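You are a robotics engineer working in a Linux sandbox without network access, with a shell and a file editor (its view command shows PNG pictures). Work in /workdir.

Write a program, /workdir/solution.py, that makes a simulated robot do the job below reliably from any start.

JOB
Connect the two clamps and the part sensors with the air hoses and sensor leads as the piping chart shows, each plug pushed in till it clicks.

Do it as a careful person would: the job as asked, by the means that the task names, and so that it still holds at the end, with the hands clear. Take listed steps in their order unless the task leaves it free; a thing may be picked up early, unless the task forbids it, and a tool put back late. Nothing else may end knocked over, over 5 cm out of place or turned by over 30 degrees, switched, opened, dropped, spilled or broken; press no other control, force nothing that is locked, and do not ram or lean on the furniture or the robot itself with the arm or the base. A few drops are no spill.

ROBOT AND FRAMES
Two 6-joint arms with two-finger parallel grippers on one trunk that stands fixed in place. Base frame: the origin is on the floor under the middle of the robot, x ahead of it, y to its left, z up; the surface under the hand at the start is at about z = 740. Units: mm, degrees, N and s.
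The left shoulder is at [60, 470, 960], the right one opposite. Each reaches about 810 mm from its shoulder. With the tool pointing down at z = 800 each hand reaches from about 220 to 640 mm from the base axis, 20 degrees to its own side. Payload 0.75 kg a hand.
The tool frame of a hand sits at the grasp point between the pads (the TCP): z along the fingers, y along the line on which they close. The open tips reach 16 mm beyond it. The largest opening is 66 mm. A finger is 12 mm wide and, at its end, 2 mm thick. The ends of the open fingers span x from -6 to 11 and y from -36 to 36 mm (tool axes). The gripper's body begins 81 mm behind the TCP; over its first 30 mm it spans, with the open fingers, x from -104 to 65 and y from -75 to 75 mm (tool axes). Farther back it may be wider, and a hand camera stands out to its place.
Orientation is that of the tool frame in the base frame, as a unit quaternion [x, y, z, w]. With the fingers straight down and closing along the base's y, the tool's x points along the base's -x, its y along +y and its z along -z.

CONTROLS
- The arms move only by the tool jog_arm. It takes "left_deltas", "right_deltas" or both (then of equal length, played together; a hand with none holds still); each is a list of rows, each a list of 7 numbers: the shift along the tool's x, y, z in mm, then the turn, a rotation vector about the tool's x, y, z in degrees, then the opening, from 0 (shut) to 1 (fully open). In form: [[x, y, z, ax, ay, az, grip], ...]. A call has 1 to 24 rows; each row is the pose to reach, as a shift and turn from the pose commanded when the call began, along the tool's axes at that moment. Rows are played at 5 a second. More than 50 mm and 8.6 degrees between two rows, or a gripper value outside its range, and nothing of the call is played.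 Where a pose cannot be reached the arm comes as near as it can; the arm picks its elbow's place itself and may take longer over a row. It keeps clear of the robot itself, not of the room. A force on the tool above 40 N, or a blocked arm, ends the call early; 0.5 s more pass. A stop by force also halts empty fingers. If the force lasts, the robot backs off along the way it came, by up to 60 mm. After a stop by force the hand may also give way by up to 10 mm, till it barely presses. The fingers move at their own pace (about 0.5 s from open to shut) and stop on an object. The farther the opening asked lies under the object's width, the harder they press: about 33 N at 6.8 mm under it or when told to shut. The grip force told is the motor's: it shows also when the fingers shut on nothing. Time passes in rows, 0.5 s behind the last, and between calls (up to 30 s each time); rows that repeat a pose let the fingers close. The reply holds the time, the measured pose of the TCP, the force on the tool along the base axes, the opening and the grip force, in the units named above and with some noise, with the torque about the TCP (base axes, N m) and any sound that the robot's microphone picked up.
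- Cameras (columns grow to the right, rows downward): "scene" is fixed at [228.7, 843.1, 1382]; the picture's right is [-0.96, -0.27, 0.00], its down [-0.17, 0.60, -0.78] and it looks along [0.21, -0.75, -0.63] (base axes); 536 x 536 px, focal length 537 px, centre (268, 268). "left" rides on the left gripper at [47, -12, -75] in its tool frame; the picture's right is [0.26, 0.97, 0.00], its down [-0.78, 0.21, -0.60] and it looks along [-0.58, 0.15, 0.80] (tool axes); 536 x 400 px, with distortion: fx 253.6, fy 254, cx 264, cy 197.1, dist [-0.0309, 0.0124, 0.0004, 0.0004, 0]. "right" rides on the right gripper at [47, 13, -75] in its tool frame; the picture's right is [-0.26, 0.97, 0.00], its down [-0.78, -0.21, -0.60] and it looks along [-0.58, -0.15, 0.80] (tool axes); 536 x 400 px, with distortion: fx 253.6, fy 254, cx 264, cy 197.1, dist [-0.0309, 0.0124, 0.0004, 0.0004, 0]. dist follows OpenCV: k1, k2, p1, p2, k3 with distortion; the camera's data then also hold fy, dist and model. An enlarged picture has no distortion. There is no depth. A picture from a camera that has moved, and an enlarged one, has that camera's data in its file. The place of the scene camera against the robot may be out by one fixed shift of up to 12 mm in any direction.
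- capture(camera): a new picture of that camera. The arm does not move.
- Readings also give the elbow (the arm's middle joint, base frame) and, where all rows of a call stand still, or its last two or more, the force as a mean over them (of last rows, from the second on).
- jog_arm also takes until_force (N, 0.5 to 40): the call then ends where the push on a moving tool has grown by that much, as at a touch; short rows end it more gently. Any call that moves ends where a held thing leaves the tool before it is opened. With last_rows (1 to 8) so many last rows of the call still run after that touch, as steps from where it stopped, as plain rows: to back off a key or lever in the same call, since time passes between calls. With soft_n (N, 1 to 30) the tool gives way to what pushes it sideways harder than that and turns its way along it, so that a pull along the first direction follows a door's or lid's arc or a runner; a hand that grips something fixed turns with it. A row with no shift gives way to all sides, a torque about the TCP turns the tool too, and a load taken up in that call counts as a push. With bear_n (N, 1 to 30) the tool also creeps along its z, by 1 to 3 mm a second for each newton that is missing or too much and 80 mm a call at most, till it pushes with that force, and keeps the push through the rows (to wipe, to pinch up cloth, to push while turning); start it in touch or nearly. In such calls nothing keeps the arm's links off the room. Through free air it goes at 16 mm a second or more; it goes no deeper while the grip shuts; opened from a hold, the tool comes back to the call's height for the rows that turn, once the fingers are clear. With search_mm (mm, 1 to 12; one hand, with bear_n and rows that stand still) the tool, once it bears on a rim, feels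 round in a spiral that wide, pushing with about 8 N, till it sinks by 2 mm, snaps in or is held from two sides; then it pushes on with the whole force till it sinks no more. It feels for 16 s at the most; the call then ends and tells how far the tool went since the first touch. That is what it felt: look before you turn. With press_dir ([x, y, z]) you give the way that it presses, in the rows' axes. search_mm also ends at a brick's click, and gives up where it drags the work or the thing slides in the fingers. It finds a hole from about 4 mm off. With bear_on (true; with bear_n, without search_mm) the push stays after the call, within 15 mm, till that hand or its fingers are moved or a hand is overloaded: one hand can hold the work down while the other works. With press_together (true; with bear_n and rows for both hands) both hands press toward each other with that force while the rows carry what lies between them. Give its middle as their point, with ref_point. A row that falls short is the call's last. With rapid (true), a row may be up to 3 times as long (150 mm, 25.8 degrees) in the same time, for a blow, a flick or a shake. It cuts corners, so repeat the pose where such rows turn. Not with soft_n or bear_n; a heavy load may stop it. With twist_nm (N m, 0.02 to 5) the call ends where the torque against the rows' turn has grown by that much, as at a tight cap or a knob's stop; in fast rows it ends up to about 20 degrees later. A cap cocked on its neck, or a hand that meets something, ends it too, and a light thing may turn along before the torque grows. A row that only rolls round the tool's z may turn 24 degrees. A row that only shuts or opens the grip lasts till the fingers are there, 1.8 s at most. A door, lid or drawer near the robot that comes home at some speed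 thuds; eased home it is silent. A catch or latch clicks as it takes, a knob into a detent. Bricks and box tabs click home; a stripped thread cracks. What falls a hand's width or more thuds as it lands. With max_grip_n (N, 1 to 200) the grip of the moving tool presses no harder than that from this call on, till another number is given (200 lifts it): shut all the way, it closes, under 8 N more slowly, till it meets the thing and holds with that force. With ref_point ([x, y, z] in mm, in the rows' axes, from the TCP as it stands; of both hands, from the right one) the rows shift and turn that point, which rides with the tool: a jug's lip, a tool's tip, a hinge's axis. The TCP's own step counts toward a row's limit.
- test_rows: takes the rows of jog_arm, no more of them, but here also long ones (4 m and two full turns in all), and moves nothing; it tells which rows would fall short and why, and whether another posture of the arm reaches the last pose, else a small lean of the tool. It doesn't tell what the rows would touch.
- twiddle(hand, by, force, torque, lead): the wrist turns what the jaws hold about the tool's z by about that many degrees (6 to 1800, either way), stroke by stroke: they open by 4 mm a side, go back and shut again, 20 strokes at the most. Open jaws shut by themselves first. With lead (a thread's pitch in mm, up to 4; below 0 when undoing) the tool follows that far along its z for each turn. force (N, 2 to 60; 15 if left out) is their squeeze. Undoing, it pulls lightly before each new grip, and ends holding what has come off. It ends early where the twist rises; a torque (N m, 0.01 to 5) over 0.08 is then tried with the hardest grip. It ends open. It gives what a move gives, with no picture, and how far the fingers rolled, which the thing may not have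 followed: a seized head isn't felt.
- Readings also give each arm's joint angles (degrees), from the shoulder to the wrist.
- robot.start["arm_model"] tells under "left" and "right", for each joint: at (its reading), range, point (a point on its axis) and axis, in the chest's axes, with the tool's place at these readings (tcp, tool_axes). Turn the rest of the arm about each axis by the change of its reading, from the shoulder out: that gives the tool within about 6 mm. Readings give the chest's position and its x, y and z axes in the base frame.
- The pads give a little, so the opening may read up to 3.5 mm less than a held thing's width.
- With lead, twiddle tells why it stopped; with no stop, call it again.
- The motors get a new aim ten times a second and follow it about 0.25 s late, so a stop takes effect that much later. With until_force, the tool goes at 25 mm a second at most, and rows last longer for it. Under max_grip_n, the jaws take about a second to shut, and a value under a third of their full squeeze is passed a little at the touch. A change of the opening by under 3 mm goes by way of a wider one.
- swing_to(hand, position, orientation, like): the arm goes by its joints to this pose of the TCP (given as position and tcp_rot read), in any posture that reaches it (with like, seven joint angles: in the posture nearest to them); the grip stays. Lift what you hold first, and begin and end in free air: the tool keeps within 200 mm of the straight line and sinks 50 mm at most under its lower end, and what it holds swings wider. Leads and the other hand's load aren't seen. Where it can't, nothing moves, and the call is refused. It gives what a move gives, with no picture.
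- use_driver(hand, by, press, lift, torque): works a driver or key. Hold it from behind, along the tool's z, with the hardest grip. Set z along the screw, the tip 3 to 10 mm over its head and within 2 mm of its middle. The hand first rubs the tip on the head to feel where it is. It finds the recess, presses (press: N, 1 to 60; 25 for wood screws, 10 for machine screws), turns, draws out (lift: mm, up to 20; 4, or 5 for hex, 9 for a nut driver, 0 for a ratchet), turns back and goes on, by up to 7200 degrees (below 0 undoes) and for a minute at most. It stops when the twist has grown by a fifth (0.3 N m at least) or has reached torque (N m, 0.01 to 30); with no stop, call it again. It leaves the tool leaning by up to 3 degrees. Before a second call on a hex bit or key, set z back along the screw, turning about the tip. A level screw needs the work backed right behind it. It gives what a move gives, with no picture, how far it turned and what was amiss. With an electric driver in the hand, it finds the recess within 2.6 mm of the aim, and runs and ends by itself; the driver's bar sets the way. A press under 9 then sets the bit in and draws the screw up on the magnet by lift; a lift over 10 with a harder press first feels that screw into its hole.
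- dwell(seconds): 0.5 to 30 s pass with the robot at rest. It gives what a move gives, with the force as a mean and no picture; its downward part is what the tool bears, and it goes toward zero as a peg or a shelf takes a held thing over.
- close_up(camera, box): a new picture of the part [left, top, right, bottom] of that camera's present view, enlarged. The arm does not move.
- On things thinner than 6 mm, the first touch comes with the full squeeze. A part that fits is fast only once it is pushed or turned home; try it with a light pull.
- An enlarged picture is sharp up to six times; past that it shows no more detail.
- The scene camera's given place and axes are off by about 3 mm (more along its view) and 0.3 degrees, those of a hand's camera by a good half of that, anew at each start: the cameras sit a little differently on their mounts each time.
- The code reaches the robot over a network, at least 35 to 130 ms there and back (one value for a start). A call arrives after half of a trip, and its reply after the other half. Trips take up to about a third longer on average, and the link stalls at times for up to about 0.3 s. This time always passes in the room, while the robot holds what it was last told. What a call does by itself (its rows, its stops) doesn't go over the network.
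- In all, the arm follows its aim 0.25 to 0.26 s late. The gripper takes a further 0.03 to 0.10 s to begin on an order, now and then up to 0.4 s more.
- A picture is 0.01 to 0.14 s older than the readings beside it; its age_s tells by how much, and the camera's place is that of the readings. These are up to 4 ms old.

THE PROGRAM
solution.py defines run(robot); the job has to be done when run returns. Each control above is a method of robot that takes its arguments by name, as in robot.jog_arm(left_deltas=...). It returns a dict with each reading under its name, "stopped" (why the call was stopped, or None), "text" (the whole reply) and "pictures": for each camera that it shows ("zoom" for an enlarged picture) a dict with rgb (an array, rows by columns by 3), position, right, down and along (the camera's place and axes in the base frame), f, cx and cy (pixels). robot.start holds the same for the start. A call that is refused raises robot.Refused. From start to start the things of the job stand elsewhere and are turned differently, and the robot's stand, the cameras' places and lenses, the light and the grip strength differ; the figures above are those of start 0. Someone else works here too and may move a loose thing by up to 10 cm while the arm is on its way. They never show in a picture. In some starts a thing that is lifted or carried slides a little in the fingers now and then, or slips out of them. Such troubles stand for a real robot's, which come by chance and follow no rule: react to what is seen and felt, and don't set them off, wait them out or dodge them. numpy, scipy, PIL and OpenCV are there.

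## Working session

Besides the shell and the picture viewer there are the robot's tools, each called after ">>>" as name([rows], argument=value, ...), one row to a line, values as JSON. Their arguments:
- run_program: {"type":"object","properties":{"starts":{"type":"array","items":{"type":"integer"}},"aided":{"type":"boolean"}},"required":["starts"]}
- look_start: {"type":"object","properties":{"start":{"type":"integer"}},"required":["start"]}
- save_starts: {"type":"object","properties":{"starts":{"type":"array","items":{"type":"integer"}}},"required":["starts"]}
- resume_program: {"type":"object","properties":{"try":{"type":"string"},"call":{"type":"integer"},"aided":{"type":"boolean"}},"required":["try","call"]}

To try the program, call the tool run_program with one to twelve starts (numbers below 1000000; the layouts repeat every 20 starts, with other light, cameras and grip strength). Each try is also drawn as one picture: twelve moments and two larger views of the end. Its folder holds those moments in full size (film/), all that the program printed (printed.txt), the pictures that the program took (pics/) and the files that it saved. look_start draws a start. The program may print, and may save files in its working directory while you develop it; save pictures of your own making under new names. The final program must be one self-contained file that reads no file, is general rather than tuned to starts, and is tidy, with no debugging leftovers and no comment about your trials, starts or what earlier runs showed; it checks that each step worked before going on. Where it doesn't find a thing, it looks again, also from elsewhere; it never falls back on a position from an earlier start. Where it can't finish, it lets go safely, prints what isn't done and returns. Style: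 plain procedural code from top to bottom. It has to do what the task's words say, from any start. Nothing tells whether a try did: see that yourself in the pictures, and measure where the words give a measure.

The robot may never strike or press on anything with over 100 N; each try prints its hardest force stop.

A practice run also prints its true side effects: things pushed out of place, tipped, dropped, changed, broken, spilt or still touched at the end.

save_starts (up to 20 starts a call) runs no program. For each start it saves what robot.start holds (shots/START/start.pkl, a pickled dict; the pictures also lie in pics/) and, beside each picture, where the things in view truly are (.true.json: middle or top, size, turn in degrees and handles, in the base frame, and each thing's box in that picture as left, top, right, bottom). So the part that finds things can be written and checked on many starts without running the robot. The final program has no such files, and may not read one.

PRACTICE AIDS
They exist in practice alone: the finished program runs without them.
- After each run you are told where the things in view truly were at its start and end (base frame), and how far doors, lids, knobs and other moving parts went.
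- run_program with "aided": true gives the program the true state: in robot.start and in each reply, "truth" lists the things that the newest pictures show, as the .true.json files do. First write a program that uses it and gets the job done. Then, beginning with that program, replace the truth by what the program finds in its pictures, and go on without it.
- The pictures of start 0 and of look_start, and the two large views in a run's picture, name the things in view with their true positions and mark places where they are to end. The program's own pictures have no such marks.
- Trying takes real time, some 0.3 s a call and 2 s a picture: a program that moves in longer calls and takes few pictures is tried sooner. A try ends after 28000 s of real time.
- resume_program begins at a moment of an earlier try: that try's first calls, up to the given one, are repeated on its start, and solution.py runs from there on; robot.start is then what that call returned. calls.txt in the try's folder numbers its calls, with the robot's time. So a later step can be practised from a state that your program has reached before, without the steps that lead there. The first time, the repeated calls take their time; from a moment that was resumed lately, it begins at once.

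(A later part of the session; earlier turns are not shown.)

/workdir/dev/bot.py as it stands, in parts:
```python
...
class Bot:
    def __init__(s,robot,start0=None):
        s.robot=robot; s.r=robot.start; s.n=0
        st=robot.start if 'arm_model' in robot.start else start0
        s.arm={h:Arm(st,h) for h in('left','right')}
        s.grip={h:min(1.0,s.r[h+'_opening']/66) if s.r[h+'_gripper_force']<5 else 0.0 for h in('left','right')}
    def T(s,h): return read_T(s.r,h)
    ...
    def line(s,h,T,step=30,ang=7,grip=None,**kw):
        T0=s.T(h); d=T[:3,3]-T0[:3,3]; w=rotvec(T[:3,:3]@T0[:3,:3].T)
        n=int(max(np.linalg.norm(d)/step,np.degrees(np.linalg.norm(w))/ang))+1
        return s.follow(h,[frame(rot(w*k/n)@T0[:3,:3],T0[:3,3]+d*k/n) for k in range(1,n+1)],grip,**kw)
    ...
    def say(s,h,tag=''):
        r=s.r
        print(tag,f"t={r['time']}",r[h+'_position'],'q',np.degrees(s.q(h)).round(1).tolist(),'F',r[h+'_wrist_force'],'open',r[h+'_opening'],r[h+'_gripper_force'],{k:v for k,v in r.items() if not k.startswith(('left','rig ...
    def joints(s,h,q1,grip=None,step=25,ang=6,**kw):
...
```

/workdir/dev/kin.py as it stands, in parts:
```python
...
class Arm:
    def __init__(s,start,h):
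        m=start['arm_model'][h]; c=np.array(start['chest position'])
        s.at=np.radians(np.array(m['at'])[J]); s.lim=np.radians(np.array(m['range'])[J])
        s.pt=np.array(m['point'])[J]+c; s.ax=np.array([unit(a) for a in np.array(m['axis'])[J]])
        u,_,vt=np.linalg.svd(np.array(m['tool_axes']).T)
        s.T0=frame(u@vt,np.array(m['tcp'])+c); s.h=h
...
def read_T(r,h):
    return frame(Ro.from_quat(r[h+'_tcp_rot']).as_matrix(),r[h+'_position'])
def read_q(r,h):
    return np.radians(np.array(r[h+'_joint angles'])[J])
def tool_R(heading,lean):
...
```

View /workdir/tmp/a.png

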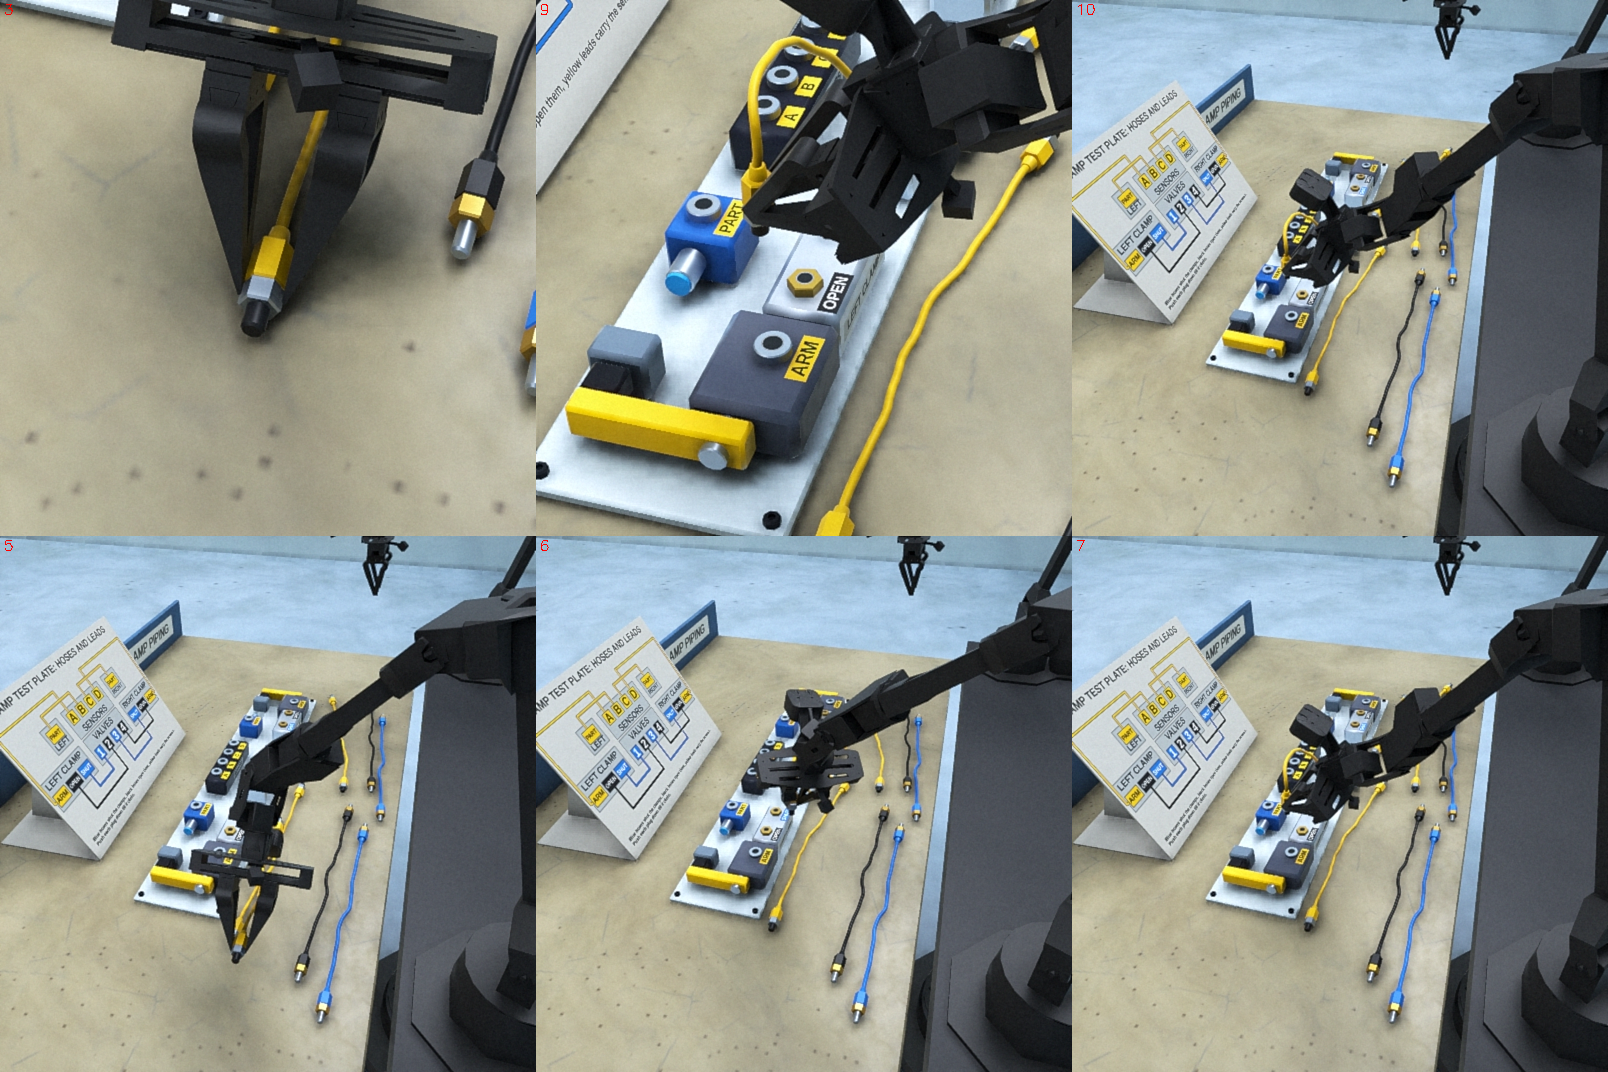

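```bash
cd /workdir; python3 - <<'E'
import pickle,cv2,numpy as np
ims=[]
for h in('left','right'):
    st=np.array([pickle.load(open(f'shots/{i}/start.pkl','rb'))['pictures'][h]['rgb'] for i in range(20)]).max(3)
    m=(st<75).mean(0)
    im=cv2.cvtColor((255-m*255).astype(np.uint8),cv2.COLOR_GRAY2BGR)
    if h=='right': im=im[:,::-1].copy()
    im=cv2.resize(im,None,fx=1.5,fy=1.5)
    for x in range(0,536,50): cv2.line(im,(int(x*1.5),0),(int(x*1.5),600),(0,0,255),1); cv2.putText(im,str(x),(int(x*1.5),12),0,0.4,(255,0,0))
    for y in range(0,400,50): cv2.line(im,(0,int(y*1.5)),(804,int(y*1.5)),(0,0,255),1); cv2.putText(im,str(y),(0,int(y*1.5)+12),0,0.4,(255,0,0))
    ims.append(im)
    print({k:v for k,v in pickle.load(open(f'shots/5/start.pkl','rb'))['pictures'][h].items() if k in('cx','cy','f','fy','dist')})
cv2.imwrite('tmp/a.png',np.hstack(ims))
p=pickle.load(open('runs/010_start0/p001.pkl','rb')); print({k:v for k,v in p.items() if k not in('rgb','reading','truth')})
E
```

```text
{'f': 253.6, 'cx': 264.0, 'cy': 197.1, 'fy': 254.0, 'dist': array([-0.0309,  0.0124,  0.0004,  0.0004,  0.    ])}
{'f': 253.6, 'cx': 264.0, 'cy': 197.1, 'fy': 254.0, 'dist': array([-0.0309,  0.0124,  0.0004,  0.0004,  0.    ])}
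{'position': array([ 514.5,  141.9, 1048.5]), 'right': array([-0.7613, -0.6405,  0.1004]), 'down': array([-0.6019,  0.7559,  0.2574]), 'along': array([-0.2408,  0.1356, -0.961 ]), 'f': 388.2, 'cx': 268.2, 'cy': 307.5, 'age_s': 0.096, 'cam': 'left', 'tag': ''}
```

View /workdir/tmp/a.png

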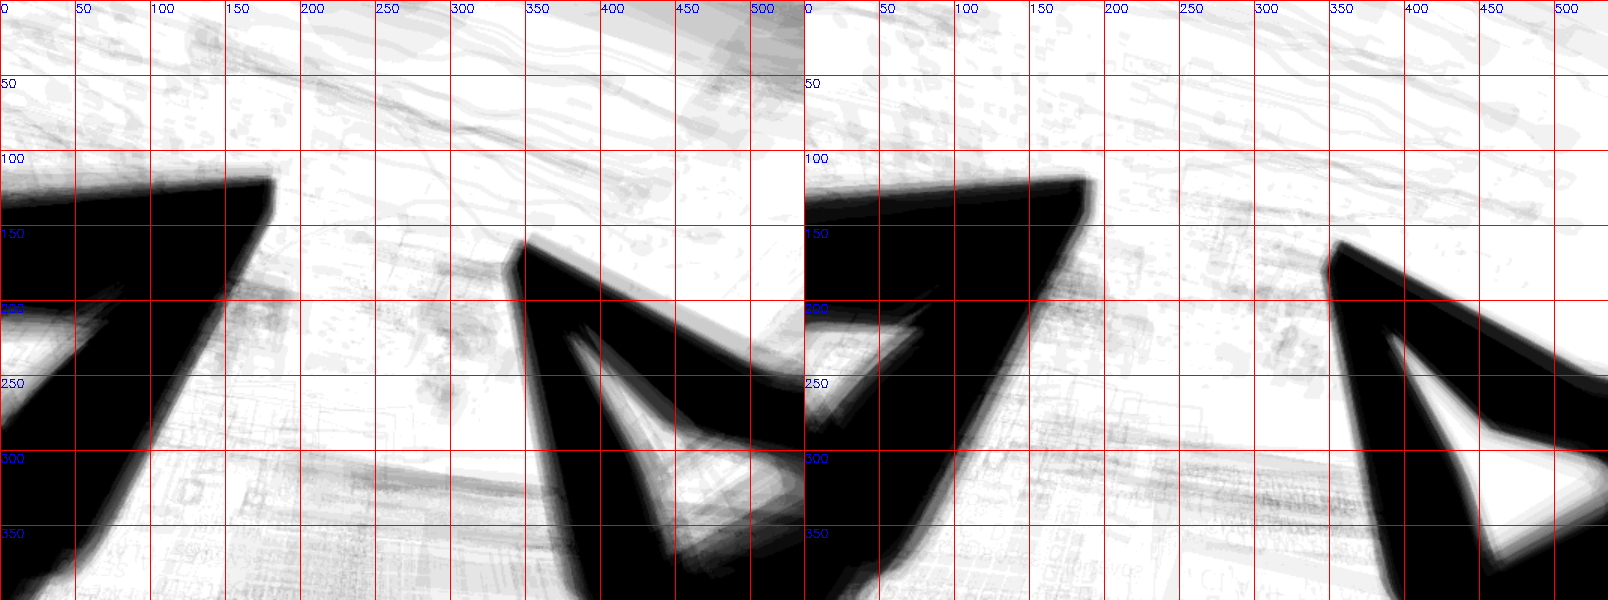

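```bash
mkdir -p /workdir/dev/src; cd /workdir/dev/src
cat > 10_head.py <<'E'
"""Pipes the clamp test plate: finds each line, takes its plugs one by one and clicks them into their sockets."""
from types import SimpleNamespace

import cv2
import numpy as np
from scipy.spatial.transform import Rotation

X, Y, Z = np.eye(3)
TABLE = 740.0
SIDES = {"left": 1, "right": -1}

# The piping chart: side of the plate, colour of the line, socket at the device, socket at the middle block.
CHART = [
    ("left", "yellow", "left PART", "B"), ("right", "yellow", "right PART", "C"),
    ("left", "yellow", "left ARM", "A"), ("right", "yellow", "right ARM", "D"),
    ("left", "blue", "left SHUT", "1"), ("right", "blue", "right SHUT", "3"),
    ("left", "black", "left OPEN", "2"), ("right", "black", "right OPEN", "4"),
]

# The plate in its own frame: x away from the robot, y to the left, z up from the table.
SOCKET_TOP, LABEL_TOP = 52.0, 44.85
SOCKETS = {
    "1": (-40, 54), "2": (-40, 18), "3": (-40, -18), "4": (-40, -54),
    "A": (40, 54), "B": (40, 18), "C": (40, -18), "D": (40, -54),
    "left SHUT": (-40, 157), "left OPEN": (-40, 210), "left ARM": (-40, 265), "left PART": (40, 162),
    "right SHUT": (-40, -157), "right OPEN": (-40, -210), "right ARM": (-40, -265), "right PART": (40, -162),
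}
SOCKET_COLOUR = {socket: line[1] for line in CHART for socket in line[2:]}
BLOCKS = [  # x from, x to, |y| from, |y| to, top
    (-75, 75, 0, 360, 7), (-68, -22, 0, 76, 46), (12, 58, 0, 76, 46), (-68, -22, 136, 231, 46),
    (-68, -10, 231, 305, 46), (-50, 55, 307, 325, 50), (22, 58, 262, 307, 46), (12, 58, 141, 208, 46),
    (120, 300, 0, 450, 220),
]
STAND = (-300, 185, -900, 900, 833)


class Trouble(Exception):
    """A step did not work."""


# ---------------------------------------------------------------- geometry

def length(v):
    return np.linalg.norm(v, axis=-1)


def unit(v):
    return v / (length(v)[..., None] + 1e-12)


def turn(vector):
    vector = np.asarray(vector, float)
    return Rotation.from_rotvec(vector.reshape(-1, 3)).as_matrix().reshape(vector.shape + (3,))


def turn_vector(matrix):
    return Rotation.from_matrix(matrix.reshape(-1, 3, 3)).as_rotvec().reshape(matrix.shape[:-1])


def pose(rotation, position):
    frame = np.zeros(np.broadcast_shapes(np.shape(rotation)[:-2], np.shape(position)[:-1]) + (4, 4))
    frame[..., :3, :3], frame[..., :3, 3], frame[..., 3, 3] = rotation, position, 1
    return frame


def shifted(frame, shift):
    return pose(frame[..., :3, :3], frame[..., :3, 3] + shift)


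def inverse(frame):
    return np.linalg.inv(frame)


def apply(frame, points):
    return points @ frame[:3, :3].T + frame[:3, 3]


def twist(frame):
    return np.concatenate([turn_vector(frame[..., :3, :3]), frame[..., :3, 3]], -1)


def untwist(vector):
    return pose(turn(vector[..., :3]), vector[..., 3:])


def across(axis):
    """Two unit vectors square to the axis and to each other; the first is the upper one."""
    level = unit(np.cross(axis, Z + 1e-3 * X))
    return np.cross(level, axis), level


def attitude(heading, lean):
    """The tool pointing down, leant by so many degrees towards a heading."""
    return turn(np.radians(heading) * Z) @ turn(np.radians(180 - lean) * Y)


def median(values):
    return float(np.median(values)) if np.size(values) else 0.0

E
cat > 20_arm.py <<'E'

# ---------------------------------------------------------------- arms

JOINTS = [0, 1, 3, 4, 5, 6]
AXES = np.array([Z, Y, Y, Z, Y, Z])
LINKS = np.array([[0, 0, 0], [59.55, 0, 300], [0, 0, 300], [0, 0, 0], [0, 0, 0], [0, 0, 199.7]])
PLAY = np.radians([0.2, 0.5, 0.32, 0.18, 0.1, 0.35])  # how far friction lets each joint trail its command
FULL_OPENING = 66.0


def new_arm(start, name):
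    """An arm's state. Its errors are six joint offsets, four sags and the twist of the camera's mount."""
    model = start["arm_model"][name]
    signs = np.array([1, 1, 1, 1, 1, 1]) if model["axis"][0][2] > 0 else np.array([-1, 1, 1, -1, 1, -1])
    return SimpleNamespace(
        name=name, signs=signs, shoulder=np.add(model["point"][1], start["chest position"]),
        limits=np.sort(np.radians(model["range"])[JOINTS] * signs[:, None]), errors=np.zeros(16),
        aim=None, play=np.zeros(6), opening=FULL_OPENING, gains=np.ones(3), calibrated=False)


def chain(arm, q):
    """The tool's pose, and a point on the axis of each joint with that axis."""
    turns = turn(q[..., None] * AXES)
    rotation, point = np.eye(3), arm.shoulder + 0 * q[..., :3]
    points, axes = [], []
    for joint in range(6):
        rotation = rotation @ turns[..., joint, :, :]
        points.append(point)
        axes.append(rotation @ AXES[joint])
        point = point + rotation @ LINKS[joint]
    return pose(rotation, point), np.stack(points, -2), np.stack(axes, -2)


def forward(arm, q):
    return chain(arm, q)[0]


def backward(arm, tool, branch):
    """Joint angles for tool poses with the wrist bent one way or the other, and the room left to the limits."""
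    to_wrist = tool[..., :3, 3] - LINKS[5, 2] * tool[..., :3, 2] - arm.shoulder
    yaw = np.arctan2(to_wrist[..., 1], to_wrist[..., 0])
    reach, upper, fore = length(to_wrist), length(LINKS[1]), LINKS[2, 2]
    slope = np.arccos(to_wrist[..., 2] / reach)
    rise = np.arccos(np.clip((upper ** 2 + reach ** 2 - fore ** 2) / (2 * upper * reach), -1, 1))
    fall = np.arccos(np.clip((fore ** 2 + reach ** 2 - upper ** 2) / (2 * fore * reach), -1, 1))
    shoulder, forearm = slope - rise - np.arctan2(LINKS[1, 0], LINKS[1, 2]), slope + fall
    wrist = np.swapaxes(turn(yaw[..., None] * Z) @ turn(forearm[..., None] * Y), -1, -2) @ tool[..., :3, :3]
    q = np.stack([yaw, shoulder, forearm - shoulder,
                  np.arctan2(branch * wrist[..., 1, 2], branch * wrist[..., 0, 2]),
                  branch * np.arccos(np.clip(wrist[..., 2, 2], -1, 1)),
                  np.arctan2(branch * wrist[..., 2, 1], -branch * wrist[..., 2, 0])], -1)
    room = np.degrees(np.minimum(q - arm.limits[:, 0], arm.limits[:, 1] - q)).min(-1)
    return q, np.minimum(room, (upper + fore - 4 - reach) / 2)


def polish(arm, q, goal, joints=6, rounds=3):
    """Joint angles near q for the goal; with three joints, for its position alone."""
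    q = q.copy()
    for _ in range(rounds):
        tool, points, axes = chain(arm, q)
        rates = np.concatenate([np.cross(axes, tool[..., None, :3, 3] - points), 200 * axes], -1)[..., :joints, :joints]
        swing = turn_vector(goal[..., :3, :3] @ np.swapaxes(tool[..., :3, :3], -1, -2))
        miss = np.concatenate([goal[..., :3, 3] - tool[..., :3, 3], 200 * swing], -1)[..., :joints, None]
        change = np.linalg.solve(rates @ np.swapaxes(rates, -1, -2) + 100 * np.eye(joints), rates @ miss)
        q[..., :joints] += np.clip(change[..., 0], -0.3, 0.3)
    return q


def joint_error(arm, q, errors):
    """How far the joints truly stand from their readings."""
    tool, points, axes = chain(arm, q)
    weight_at = tool[..., None, :3, 3] - 120 * tool[..., None, :3, 2]
    lever = (np.cross(weight_at - points, -Z) * axes).sum(-1) / 1000
    return errors[:6] + lever * np.r_[0, errors[6:10], 0]


def take_reply(cell, reply):
    """Keeps the newest readings: q is the joints as read, true_q and tool are the best guess of the truth."""
    cell.reply = reply
    for name, arm in cell.arms.items():
        read = pose(Rotation.from_quat(reply[name + "_tcp_rot"]).as_matrix(), reply[name + "_position"])
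        arm.q = polish(arm, np.radians(reply[name + "_joint angles"])[JOINTS] * arm.signs, read, rounds=1)
        arm.true_q = arm.q + joint_error(arm, arm.q, arm.errors)
        arm.tool = forward(arm, arm.true_q)
        arm.width = reply[name + "_opening"]
        if arm.aim is None or length(arm.aim[:3, 3] - read[:3, 3]) > 25:
            arm.aim, arm.play = read, np.zeros(6)
    return reply


def jog(cell, arm, aims, **options):
    """One call of jog_arm through these commanded poses."""
    steps = twist(inverse(arm.aim) @ aims)
    rows = np.c_[steps[:, 3:], np.degrees(steps[:, :3]), np.full(len(steps), arm.opening / FULL_OPENING)]
    try:
        reply = cell.robot.jog_arm(**{arm.name + "_deltas": rows.tolist()}, **options)
    except cell.robot.Refused as refusal:
        raise Trouble(f"a move was refused: {refusal}")
    arm.aim = None if reply["stopped"] or options else aims[-1]
    return take_reply(cell, reply)


def set_opening(cell, arm, opening):
    arm.opening = opening
    jog(cell, arm, np.array([arm.aim] * 2))


def joint_path(arm, begin, end, count=40):
    """From one posture to another: the wrist's joints turn evenly while the TCP keeps to the straight line."""
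    share = np.linspace(0, 1, count + 1)[1:, None]
    first, last = forward(arm, np.array([begin, end]))[:, :3, 3]
    path = polish(arm, begin + share * (end - begin), pose(np.eye(3), first + share * (last - first)), 3, 4)
    return np.clip(path, arm.limits[:, 0], arm.limits[:, 1])


def drive(cell, arm, postures, pace=40.0):
    """Moves through the postures at so many mm a row, easing out and allowing for the joints' friction."""
    stops = [arm.true_q] + list(postures)
    path = np.vstack([stops[0]] + [joint_path(arm, a, b) for a, b in zip(stops, stops[1:])])
    steps = twist(inverse(forward(arm, path[:-1])) @ forward(arm, path[1:]))
    cost = np.maximum.reduce([length(steps[:, 3:]) / pace, np.degrees(length(steps[:, :3])) / 7,
                              np.degrees(np.abs(np.diff(path, axis=0))).max(1) / 14])
    done = np.r_[0, np.cumsum(cost + 1e-9)]
    brake = min(done[-1], 0.6)
    marks = np.r_[np.linspace(0, done[-1] - brake, int(np.ceil(done[-1] - brake)) + 1)[1:],
                  done[-1] - brake * np.array([0.45, 0.15, 0])]
    wanted = np.stack([np.interp(marks, done, joint) for joint in path.T], 1)
    wanted -= joint_error(arm, wanted, arm.errors)
    trail = np.clip(polish(arm, arm.q, arm.aim) - arm.q - arm.play, -0.025, 0.025)
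    orders = []
    for change, q in zip(np.diff(np.vstack([arm.q, wanted]), axis=0), wanted):
        arm.play = np.clip(arm.play + 5 * change, -PLAY, PLAY)
        orders.append(q + trail + arm.play)
    aims = forward(arm, np.array(orders))
    for first in range(0, len(aims), 24):
        reply = jog(cell, arm, aims[first:first + 24])
        if reply["stopped"]:
            raise Trouble(f"the {arm.name} arm was stopped: {reply['stopped']}")


def posture_for(arm, tool, near):
    """The posture for a tool pose that lies nearest to another one, or None."""
    options = [backward(arm, tool, branch) for branch in (1, -1)]
    options = [q for q, room in options if room > 0]
    return min(options, key=lambda q: np.abs(q - near).sum(), default=None)


def nudge(cell, arm, tool, pace=12.0):
    """A short straight move."""
    drive(cell, arm, [np.clip(polish(arm, arm.true_q, tool, rounds=8), *arm.limits.T)], pace)

E
cat > 30_view.py <<'E'

# ---------------------------------------------------------------- pictures

# Outlines of the fully open fingers in the left hand's picture, as slopes of the rays; the right one is mirrored.
FINGER_OUTLINES = [[(-1.2, -0.28), (-0.305, -0.335), (-0.295, -0.2), (-0.8, 0.73), (-1.0, 0.9), (-1.2, 0.9)],
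                   [(0.34, -0.18), (1.2, 0.23), (1.2, 0.9), (0.45, 0.9), (0.27, -0.075)]]


def pixels(view, points):
    """Where points, given in the camera's frame, show in its picture."""
    slope = points[..., :2] / np.maximum(points[..., 2:], 5)
    square = np.minimum((slope ** 2).sum(-1, keepdims=True), 3)
    return slope * (1 + view.bend[0] * square + view.bend[1] * square ** 2) * view.focal + view.centre


def project(view, points):
    return pixels(view, apply(inverse(view.pose), points))


def rays(view, spots):
    """Directions, in the base frame, of the rays through these pixels."""
    slope = bent = (spots - view.centre) / view.focal
    for _ in range(3):
        square = (slope ** 2).sum(-1, keepdims=True)
        slope = bent / (1 + view.bend[0] * square + view.bend[1] * square ** 2)
    return unit(np.concatenate([slope, np.ones_like(square)], -1)) @ view.pose[:3, :3].T


def sample(image, spots):
    """The image at these pixels, zero outside it."""
    flat = spots.reshape(-1, 2).astype(np.float32)
    count = len(flat)
    flat = np.pad(flat, ((0, 1024 - count % 1024), (0, 0))).reshape(-1, 1024, 2)
    values = cv2.remap(image, flat, None, cv2.INTER_LINEAR).reshape((-1,) + image.shape[2:])
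    return values[:count].reshape(spots.shape[:-1] + image.shape[2:])


def blur(image, sigma):
    return cv2.GaussianBlur(image, (0, 0), sigma)


def camera_pose(arm, q, mount, errors):
    return forward(arm, q + joint_error(arm, q, errors)) @ mount @ untwist(errors[10:])


def take_view(cell, arm, box=None):
    """A picture from the arm's camera, whole or enlarged, with the camera's pose and the part free of fingers."""
    if box is None:
        picture = take_reply(cell, {**cell.reply, **cell.robot.capture(camera=arm.name)})["pictures"][arm.name]
    else:
        picture = take_reply(cell, {**cell.reply, **cell.robot.close_up(camera=arm.name, box=box)})["pictures"]["zoom"]
    axes = Rotation.from_matrix(np.array([picture["right"], picture["down"], picture["along"]]).T).as_matrix()
    view = SimpleNamespace(
        arm=arm, q=arm.q, mount=inverse(forward(arm, arm.q)) @ pose(axes, picture["position"]),
        rgb=picture["rgb"].astype(np.float32), focal=np.array([picture["f"], picture.get("fy", picture["f"])]),
        centre=np.array([picture["cx"], picture["cy"]]) - 0.5, bend=picture.get("dist", np.zeros(2)))
    view.pose = camera_pose(arm, view.q, view.mount, arm.errors)
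    view.free = np.zeros(view.rgb.shape[:2], np.float32)
    view.free[2:-2, 2:-2] = 1
    for outline in FINGER_OUTLINES:
        corners = pixels(view, 100 * np.c_[np.array(outline) * [SIDES[arm.name], 1], np.ones(len(outline))])
        cv2.fillPoly(view.free, [corners.round().astype(np.int32)], 0)
    return view


def looking_at(arm, point, rotation, distance):
    """The tool pose from which the camera has the point in the middle of its picture."""
    side = SIDES[arm.name]
    camera, along = np.array([47, -12.6 * side, -75]), np.array([-0.576, 0.152 * side, 0.803])
    return pose(rotation, point - rotation @ (camera + distance * along))


def edge_rates(view, points, normals):
    """How points in the camera's frame move along normals in the picture, per twist of the points."""
    depth = np.maximum(points[:, 2], 5)
    rate = np.c_[normals, -(normals * points[:, :2]).sum(1) / depth] * (view.focal[0] / depth)[:, None]
    return np.c_[np.cross(points, rate), rate]


def edge_normals(view, points, tangents):
    spots = pixels(view, points)
    along = unit(pixels(view, points + 0.5 * tangents) - spots)
    return spots, np.c_[-along[:, 1], along[:, 0]]


def best_peaks(strength, offsets, reach, least, enough):
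    """In each row, the offset of the strong peak nearest to the middle, and whether there is one."""
    before, middle, after = strength[:, :-2], strength[:, 1:-1], strength[:, 2:]
    worth = np.minimum(middle, enough) + 0.05 * middle
    worth = worth * ((middle >= before) & (middle > after) & (middle > least)) * np.exp(-0.5 * (offsets[1:-1] / reach) ** 2)
    at = np.arange(len(strength)), worth.argmax(1)
    fraction = 0.5 * (before[at] - after[at]) / (before[at] - 2 * middle[at] + after[at] - 1e-9)
    return offsets[1:-1][at[1]] + np.clip(fraction, -1, 1), worth[at] > 0


def robust_step(rates, misses, weights, reach, prior, drift):
    """The step that best explains the misses, heeding less those that do not agree, and the misses' information."""
    step = np.zeros(len(prior))
    for scale in reach / np.array([2, 3, 4, 5]):
        trust = weights / (1 + ((misses - rates @ step) / scale) ** 2) ** 2 / max(scale, 1) ** 2
        information = rates.T @ (rates * trust[:, None])
        step = np.linalg.solve(information + prior, rates.T @ (trust * misses) - prior @ drift)
    return step, information

E
cat > 40_plate.py <<'E'

# ---------------------------------------------------------------- the plate, and the arms' errors against it

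CHANNEL = {"yellow": 0, "blue": 1, "black": 2}
ERROR_SPREAD = np.r_[np.radians([3] * 6 + [1.5] * 4 + [0.25] * 3), [1.5] * 3]


def plate_edges():
    """Points on the rims of the labels and holes, the rims' directions there, and the channel that shows them."""
    points, outward, channels = [], [], []
    for name, (x, y) in SOCKETS.items():
        colour = SOCKET_COLOUR[name]
        middle, half = np.array([x - 18.1, y, LABEL_TOP]), 10.8 if len(name) == 1 else 16.9
        for sign in (-1, 1):
            points += [middle + (6 * sign, half * share, 0) for share in np.linspace(-0.85, 0.85, 7)]
            points += [middle + (6 * share, half * sign, 0) for share in np.linspace(-0.7, 0.7, 4)]
            outward += [sign * X] * 7 + [sign * Y] * 4
        ring = turn(np.arange(12)[:, None] * np.pi / 6 * Z) @ X
        points += list((x, y, SOCKET_TOP) + ring * (5.18 if colour == "yellow" else 4.32))
        outward += list(ring)
        channels += [CHANNEL[colour]] * 22 + [CHANNEL["black"]] * 12
    return np.array(points), np.cross(Z, outward), np.array(channels)


PLATE_EDGES = plate_edges()


def contrast(view):
    """Yellowness, blueness and darkness, each against the brightness round about."""
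    red, green, blue = cv2.split(blur(view.rgb * view.arm.gains.astype(np.float32), 0.7))
    bright = np.maximum(np.maximum(red, green), blue)
    return np.dstack([np.minimum(red, green) - blue, blue - red, -bright]) / (blur(bright, 12) + 25)[..., None]


def track_plate(view, maps, camera, reaches, spread):
    """Fits the camera's pose in the plate's frame to the rims; gives it, its information and the rims that fit."""
    points, tangents, channels = PLATE_EDGES
    first = placed = inverse(camera)
    prior = np.diag(np.repeat(spread, 3) ** -2.0)
    for reach in reaches:
        seen = apply(placed, points)
        spots, normals = edge_normals(view, seen, tangents @ placed[:3, :3].T)
        offsets = np.arange(-reach - 2, reach + 3)
        profiles = sample(maps, spots[:, None] + offsets[:, None] * normals[:, None])[np.arange(len(seen)), :, channels]
        misses, found = best_peaks(profiles[:, :-2] - profiles[:, 2:], offsets[1:-1], reach, 0.1, 0.35)
        found &= (seen[:, 2] > 20) & (sample(view.free, spots) > 0.9)
        rates = edge_rates(view, seen, normals)
        step, information = robust_step(rates, misses, found, reach, prior, twist(placed @ inverse(first)))
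        placed = untwist(step) @ placed
    return inverse(placed), information, int((found & (np.abs(misses - rates @ step) < 0.8)).sum())


def slide_plate(view, maps, camera, span):
    """The camera turned so that the plate's rims lie best on the picture, searched over so many pixels."""
    points, tangents, channels = PLATE_EDGES
    placed = inverse(camera)
    spots, normals = edge_normals(view, apply(placed, points), tangents @ placed[:3, :3].T)
    shifts = np.mgrid[-span:span + 1:2, -span:span + 1:2].reshape(2, -1).T
    moved, soft, each = spots[:, None] + shifts, blur(maps, 1.5), np.arange(len(spots))
    rise = (sample(soft, moved - 2.5 * normals[:, None]) - sample(soft, moved + 2.5 * normals[:, None]))[each, :, channels]
    shift = shifts[(np.clip(rise, -0.3, 0.3) * sample(view.free, moved)).sum(0).argmax()]
    middle = np.average(spots, 0, sample(view.free, spots) + 1e-9)
    before, after = rays(view, np.array([middle, middle + shift])) @ view.pose[:3, :3]
    return camera @ pose(turn(np.cross(after, before)), np.zeros(3))


def search_plate(view, maps):
    """The likeliest poses of the camera in the plate's frame, from one picture with a poorly known pose."""
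    marks = [(x - 18, y, CHANNEL[SOCKET_COLOUR[name]]) for name, (x, y) in SOCKETS.items()]
    marks += [(x, y, CHANNEL["black"]) for x, y in SOCKETS.values()] + [(45, 150, 1), (45, -150, 1)]
    marks = np.array(marks)
    spots = np.clip(blur(maps, 1.5) - blur(maps, 5), -0.25, 0.25) * cv2.erode(view.free, np.ones((7, 7)))[..., None]
    x, y = np.meshgrid(np.arange(270, 811, 3.0), np.arange(-660, 661, 3.0), indexing="ij")
    ground = np.dstack([x, y, np.full_like(x, TABLE + 47)])
    rows, columns = len(x) - 80, len(x[0]) - 200
    found = []
    for tilt in np.radians(np.mgrid[-6:7:3, -6:7:3, :1].reshape(3, -1).T):
        camera = pose(turn(tilt) @ view.pose[:3, :3], view.pose[:3, 3])
        flat = sample(spots, pixels(view, apply(inverse(camera), ground)))
        for yaw in np.radians(np.arange(-20, 21, 2)):
            cells = (marks[:, :2] @ turn(yaw * Z)[:2, :2].T / 3).round().astype(int).clip([-40, -100], [40, 100]) + (40, 100)
            score = sum(flat[i:i + rows, j:j + columns, channel] for (i, j), channel in zip(cells, marks[:, 2]))
            i, j = np.unravel_index(score.argmax(), score.shape)
            found.append((score[i, j], inverse(pose(turn(yaw * Z), ground[i + 40, j + 100] - 47 * Z)) @ camera))
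    return [camera for _, camera in sorted(found, key=lambda item: -item[0])[:10]]


def plate_pose(place):
    return pose(turn(place[3] * Z), place[:3])


def calibrate(cell):
    """Fits the plate's place and the errors of both arms to all the sightings of the plate."""
    arms = list(cell.arms.values())
    groups = [[np.array(column) for column in zip(*cell.sightings[arm.name])] for arm in arms]
    spread = np.r_[300, 300, 1.5, 1, ERROR_SPREAD, ERROR_SPREAD]
    usual = np.r_[540, 0, TABLE, np.zeros(33)]

    def misses(guess):
        parts = []
        for arm, errors, group in zip(arms, guess[4:].reshape(2, 16), groups):
            if group:
                q, mount, seen, weight = group
                miss = twist(inverse(plate_pose(guess[:4]) @ seen) @ camera_pose(arm, q, mount, errors))
                parts.append((weight @ miss[..., None])[..., 0])
        return np.vstack(parts)

    guess = np.r_[cell.place, arms[0].errors, arms[1].errors]
    for scale in (1000, 10, 4, 4):
        miss = misses(guess)
        rates = np.array([(misses(guess + step) - miss).ravel() * 1e4 for step in np.diag(spread) * 1e-4])
        trust = np.repeat(1 / (1 + (length(miss) / scale) ** 2), 6)
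        guess = guess - spread * np.linalg.solve((rates * trust) @ rates.T + np.eye(36),
                                                 (rates * trust) @ miss.ravel() + (guess - usual) / spread)
    cell.place, cell.plate = guess[:4], plate_pose(guess[:4])
    arms[0].errors, arms[1].errors = guess[4:].reshape(2, 16)
    take_reply(cell, cell.reply)


def sight_plate(cell, view):
    """Looks for the plate in a picture. Where it shows, learns from it and sets the picture's pose by it."""
    arm, maps = view.arm, contrast(view)
    if not cell.sightings[arm.name]:
        guesses, reaches, spread = search_plate(view, maps), (8, 5, 3, 2, 2), (0.06, 20)
    elif not arm.calibrated:
        guesses = [slide_plate(view, maps, inverse(cell.plate) @ view.pose, 30)]
        reaches, spread = (8, 5, 3, 2, 2), (0.04, 12)
    else:
        guesses, reaches, spread = [inverse(cell.plate) @ view.pose], (9, 5, 3, 2, 2), (0.01, 3)
    fits = [track_plate(view, maps, guess, reaches, spread) for guess in guesses]
    camera, information, view.rims = max(fits, key=lambda fit: fit[2])
    if view.rims < (40 if arm.calibrated else 110):
        return False
    doubt = np.linalg.inv(information + 1e-6 * np.eye(6)) + np.diag(np.repeat([0.0025, 0.7], 3) ** 2)
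    if not any(cell.sightings.values()):
        plate = view.pose @ inverse(camera)
        cell.place = np.r_[plate[:2, 3], TABLE, np.arctan2(plate[1, 0], plate[0, 0])]
    cell.sightings[arm.name].append((view.q, view.mount, camera, np.linalg.cholesky(np.linalg.inv(doubt)).T))
    calibrate(cell)
    view.pose = cell.plate @ camera
    return True


def balance_colours(cell, view):
    """Sets the camera's colour gains so that the table in front of the plate gets its usual colour."""
    ground = np.mgrid[-260:-90:4, -450:450:4, :1].reshape(3, -1).T
    spots = project(view, apply(cell.plate, ground))
    colours = sample(view.rgb, spots)[sample(view.free, spots) > 0.9]
    if len(colours) > 300:
        gains = np.array([1.0, 0.95, 0.76]) / np.median(colours / (colours.sum(1, keepdims=True) + 1), 0)
        view.arm.gains = gains / gains[1]


def socket_point(cell, name):
    return apply(cell.plate, np.r_[SOCKETS[name], SOCKET_TOP])

E
cat > ../build.py <<'E'
import glob
text=''.join(open(f).read() for f in sorted(glob.glob('/workdir/dev/src/*.py')))
open('/workdir/dev/main.py','w').write(text.rstrip()+'\n')
print(len(text.splitlines()),'lines')
E
cd /workdir; python3 - <<'E'
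import pickle
p=pickle.load(open('runs/010_start0/p001.pkl','rb')); print(p['reading'].keys())
E
grep -n "close_up\|capture" runs/004_start0/calls.txt | head -3; grep -rn "capture\|close_up" runs/003_start2/printed.txt | head; head -c 1500 runs/003_start2/printed.txt
```

```text
dict_keys(['stopped', 'time', 'left_position', 'left_tcp_rot', 'left_wrist_force', 'left_moment', 'left_opening', 'left_gripper_force', 'left_joint angles', 'left_elbow', 'right_position', 'right_tcp_rot', 'right_wrist_force', 'right_moment', 'right_opening', 'right_gripper_force', 'right_joint angles', 'right_elbow', "left joints allow a turn about the tool's z of", 'chest position', 'chest axes'])
3:3 5.5 s capture
4:4 5.6 s close_up
5:5 5.6 s close_up
/workdir/runs/003_start2 2 ['Refused', 'start']
3.35 times; it has an f, cx and cy of its own {'position': array([  39.3,  926.9, 1109.9]), 'right': array([-0.8844, -0.4668,  0.    ]), 'down': array([-0.1584,  0.3002, -0.9406]), 'along': array([ 0.4391, -0.8319, -0.3394]), 'f': 2398.2, 'cx': 562.8, 'cy': 897.8, 'age_s': 0.094, 'rgb': (536, 536, 3)} 0.9472789764404297
1.00 times; it has an f, cx and cy of its own {'position': array([  39.3,  926.9, 1109.9]), 'right': array([-0.8844, -0.4668,  0.    ]), 'down': array([-0.1584,  0.3002, -0.9406]), 'along': array([ 0.4391, -0.8319, -0.3394]), 'f': 715.9, 'cx': 268.0, 'cy': 268.0, 'age_s': 0.097, 'rgb': (536, 536, 3)} 2.1889374256134033
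go right [350, -250, 1000] 8 1.87
time: 2.7
left_position: [407.1, 319.9, 1033.6]
left_tcp_rot: [0.001, 1.0, 0.003, -0.011]
left_wrist_force: [-0.9, 0.1, -0.2]
left_moment: [0.0, -0.05, 0.05]
left_opening: 66.0
left_gripper_force: 0.2
left_joint angles: [23.3, 4.6, 0.0, 89.4, 0.2, 87.2, 23.1]
left_elbow: [135.9, 436.9, 1254.1]
right_position: [349.3, -248.8, 999.3]
right_tcp_rot: [0.001, 1.0, 0.002, -0.003]
right_wrist_force: [5.8, 3.8, 1.0]
right_moment: [-0.02, 0.08, -0.03]
right_opening: 66.0
right_gripper_force: 0.1
right_joint angles: [37.2, 2.1, 0.0, 99.2, 0.4, 78.8, 37.2]
right_elbow: [116.0, -427.9, 1258.1]
right joints allow a turn about the tool's z of: [130.0, -210.0]
chest position: [0.1, -0.1, 960.0]
chest axes: [[1.0, 0.0, 0.0], [0.0, 1.0, 0.0], [0.0, 0.0, 1.0]]
dict_keys(['stopped', 
```

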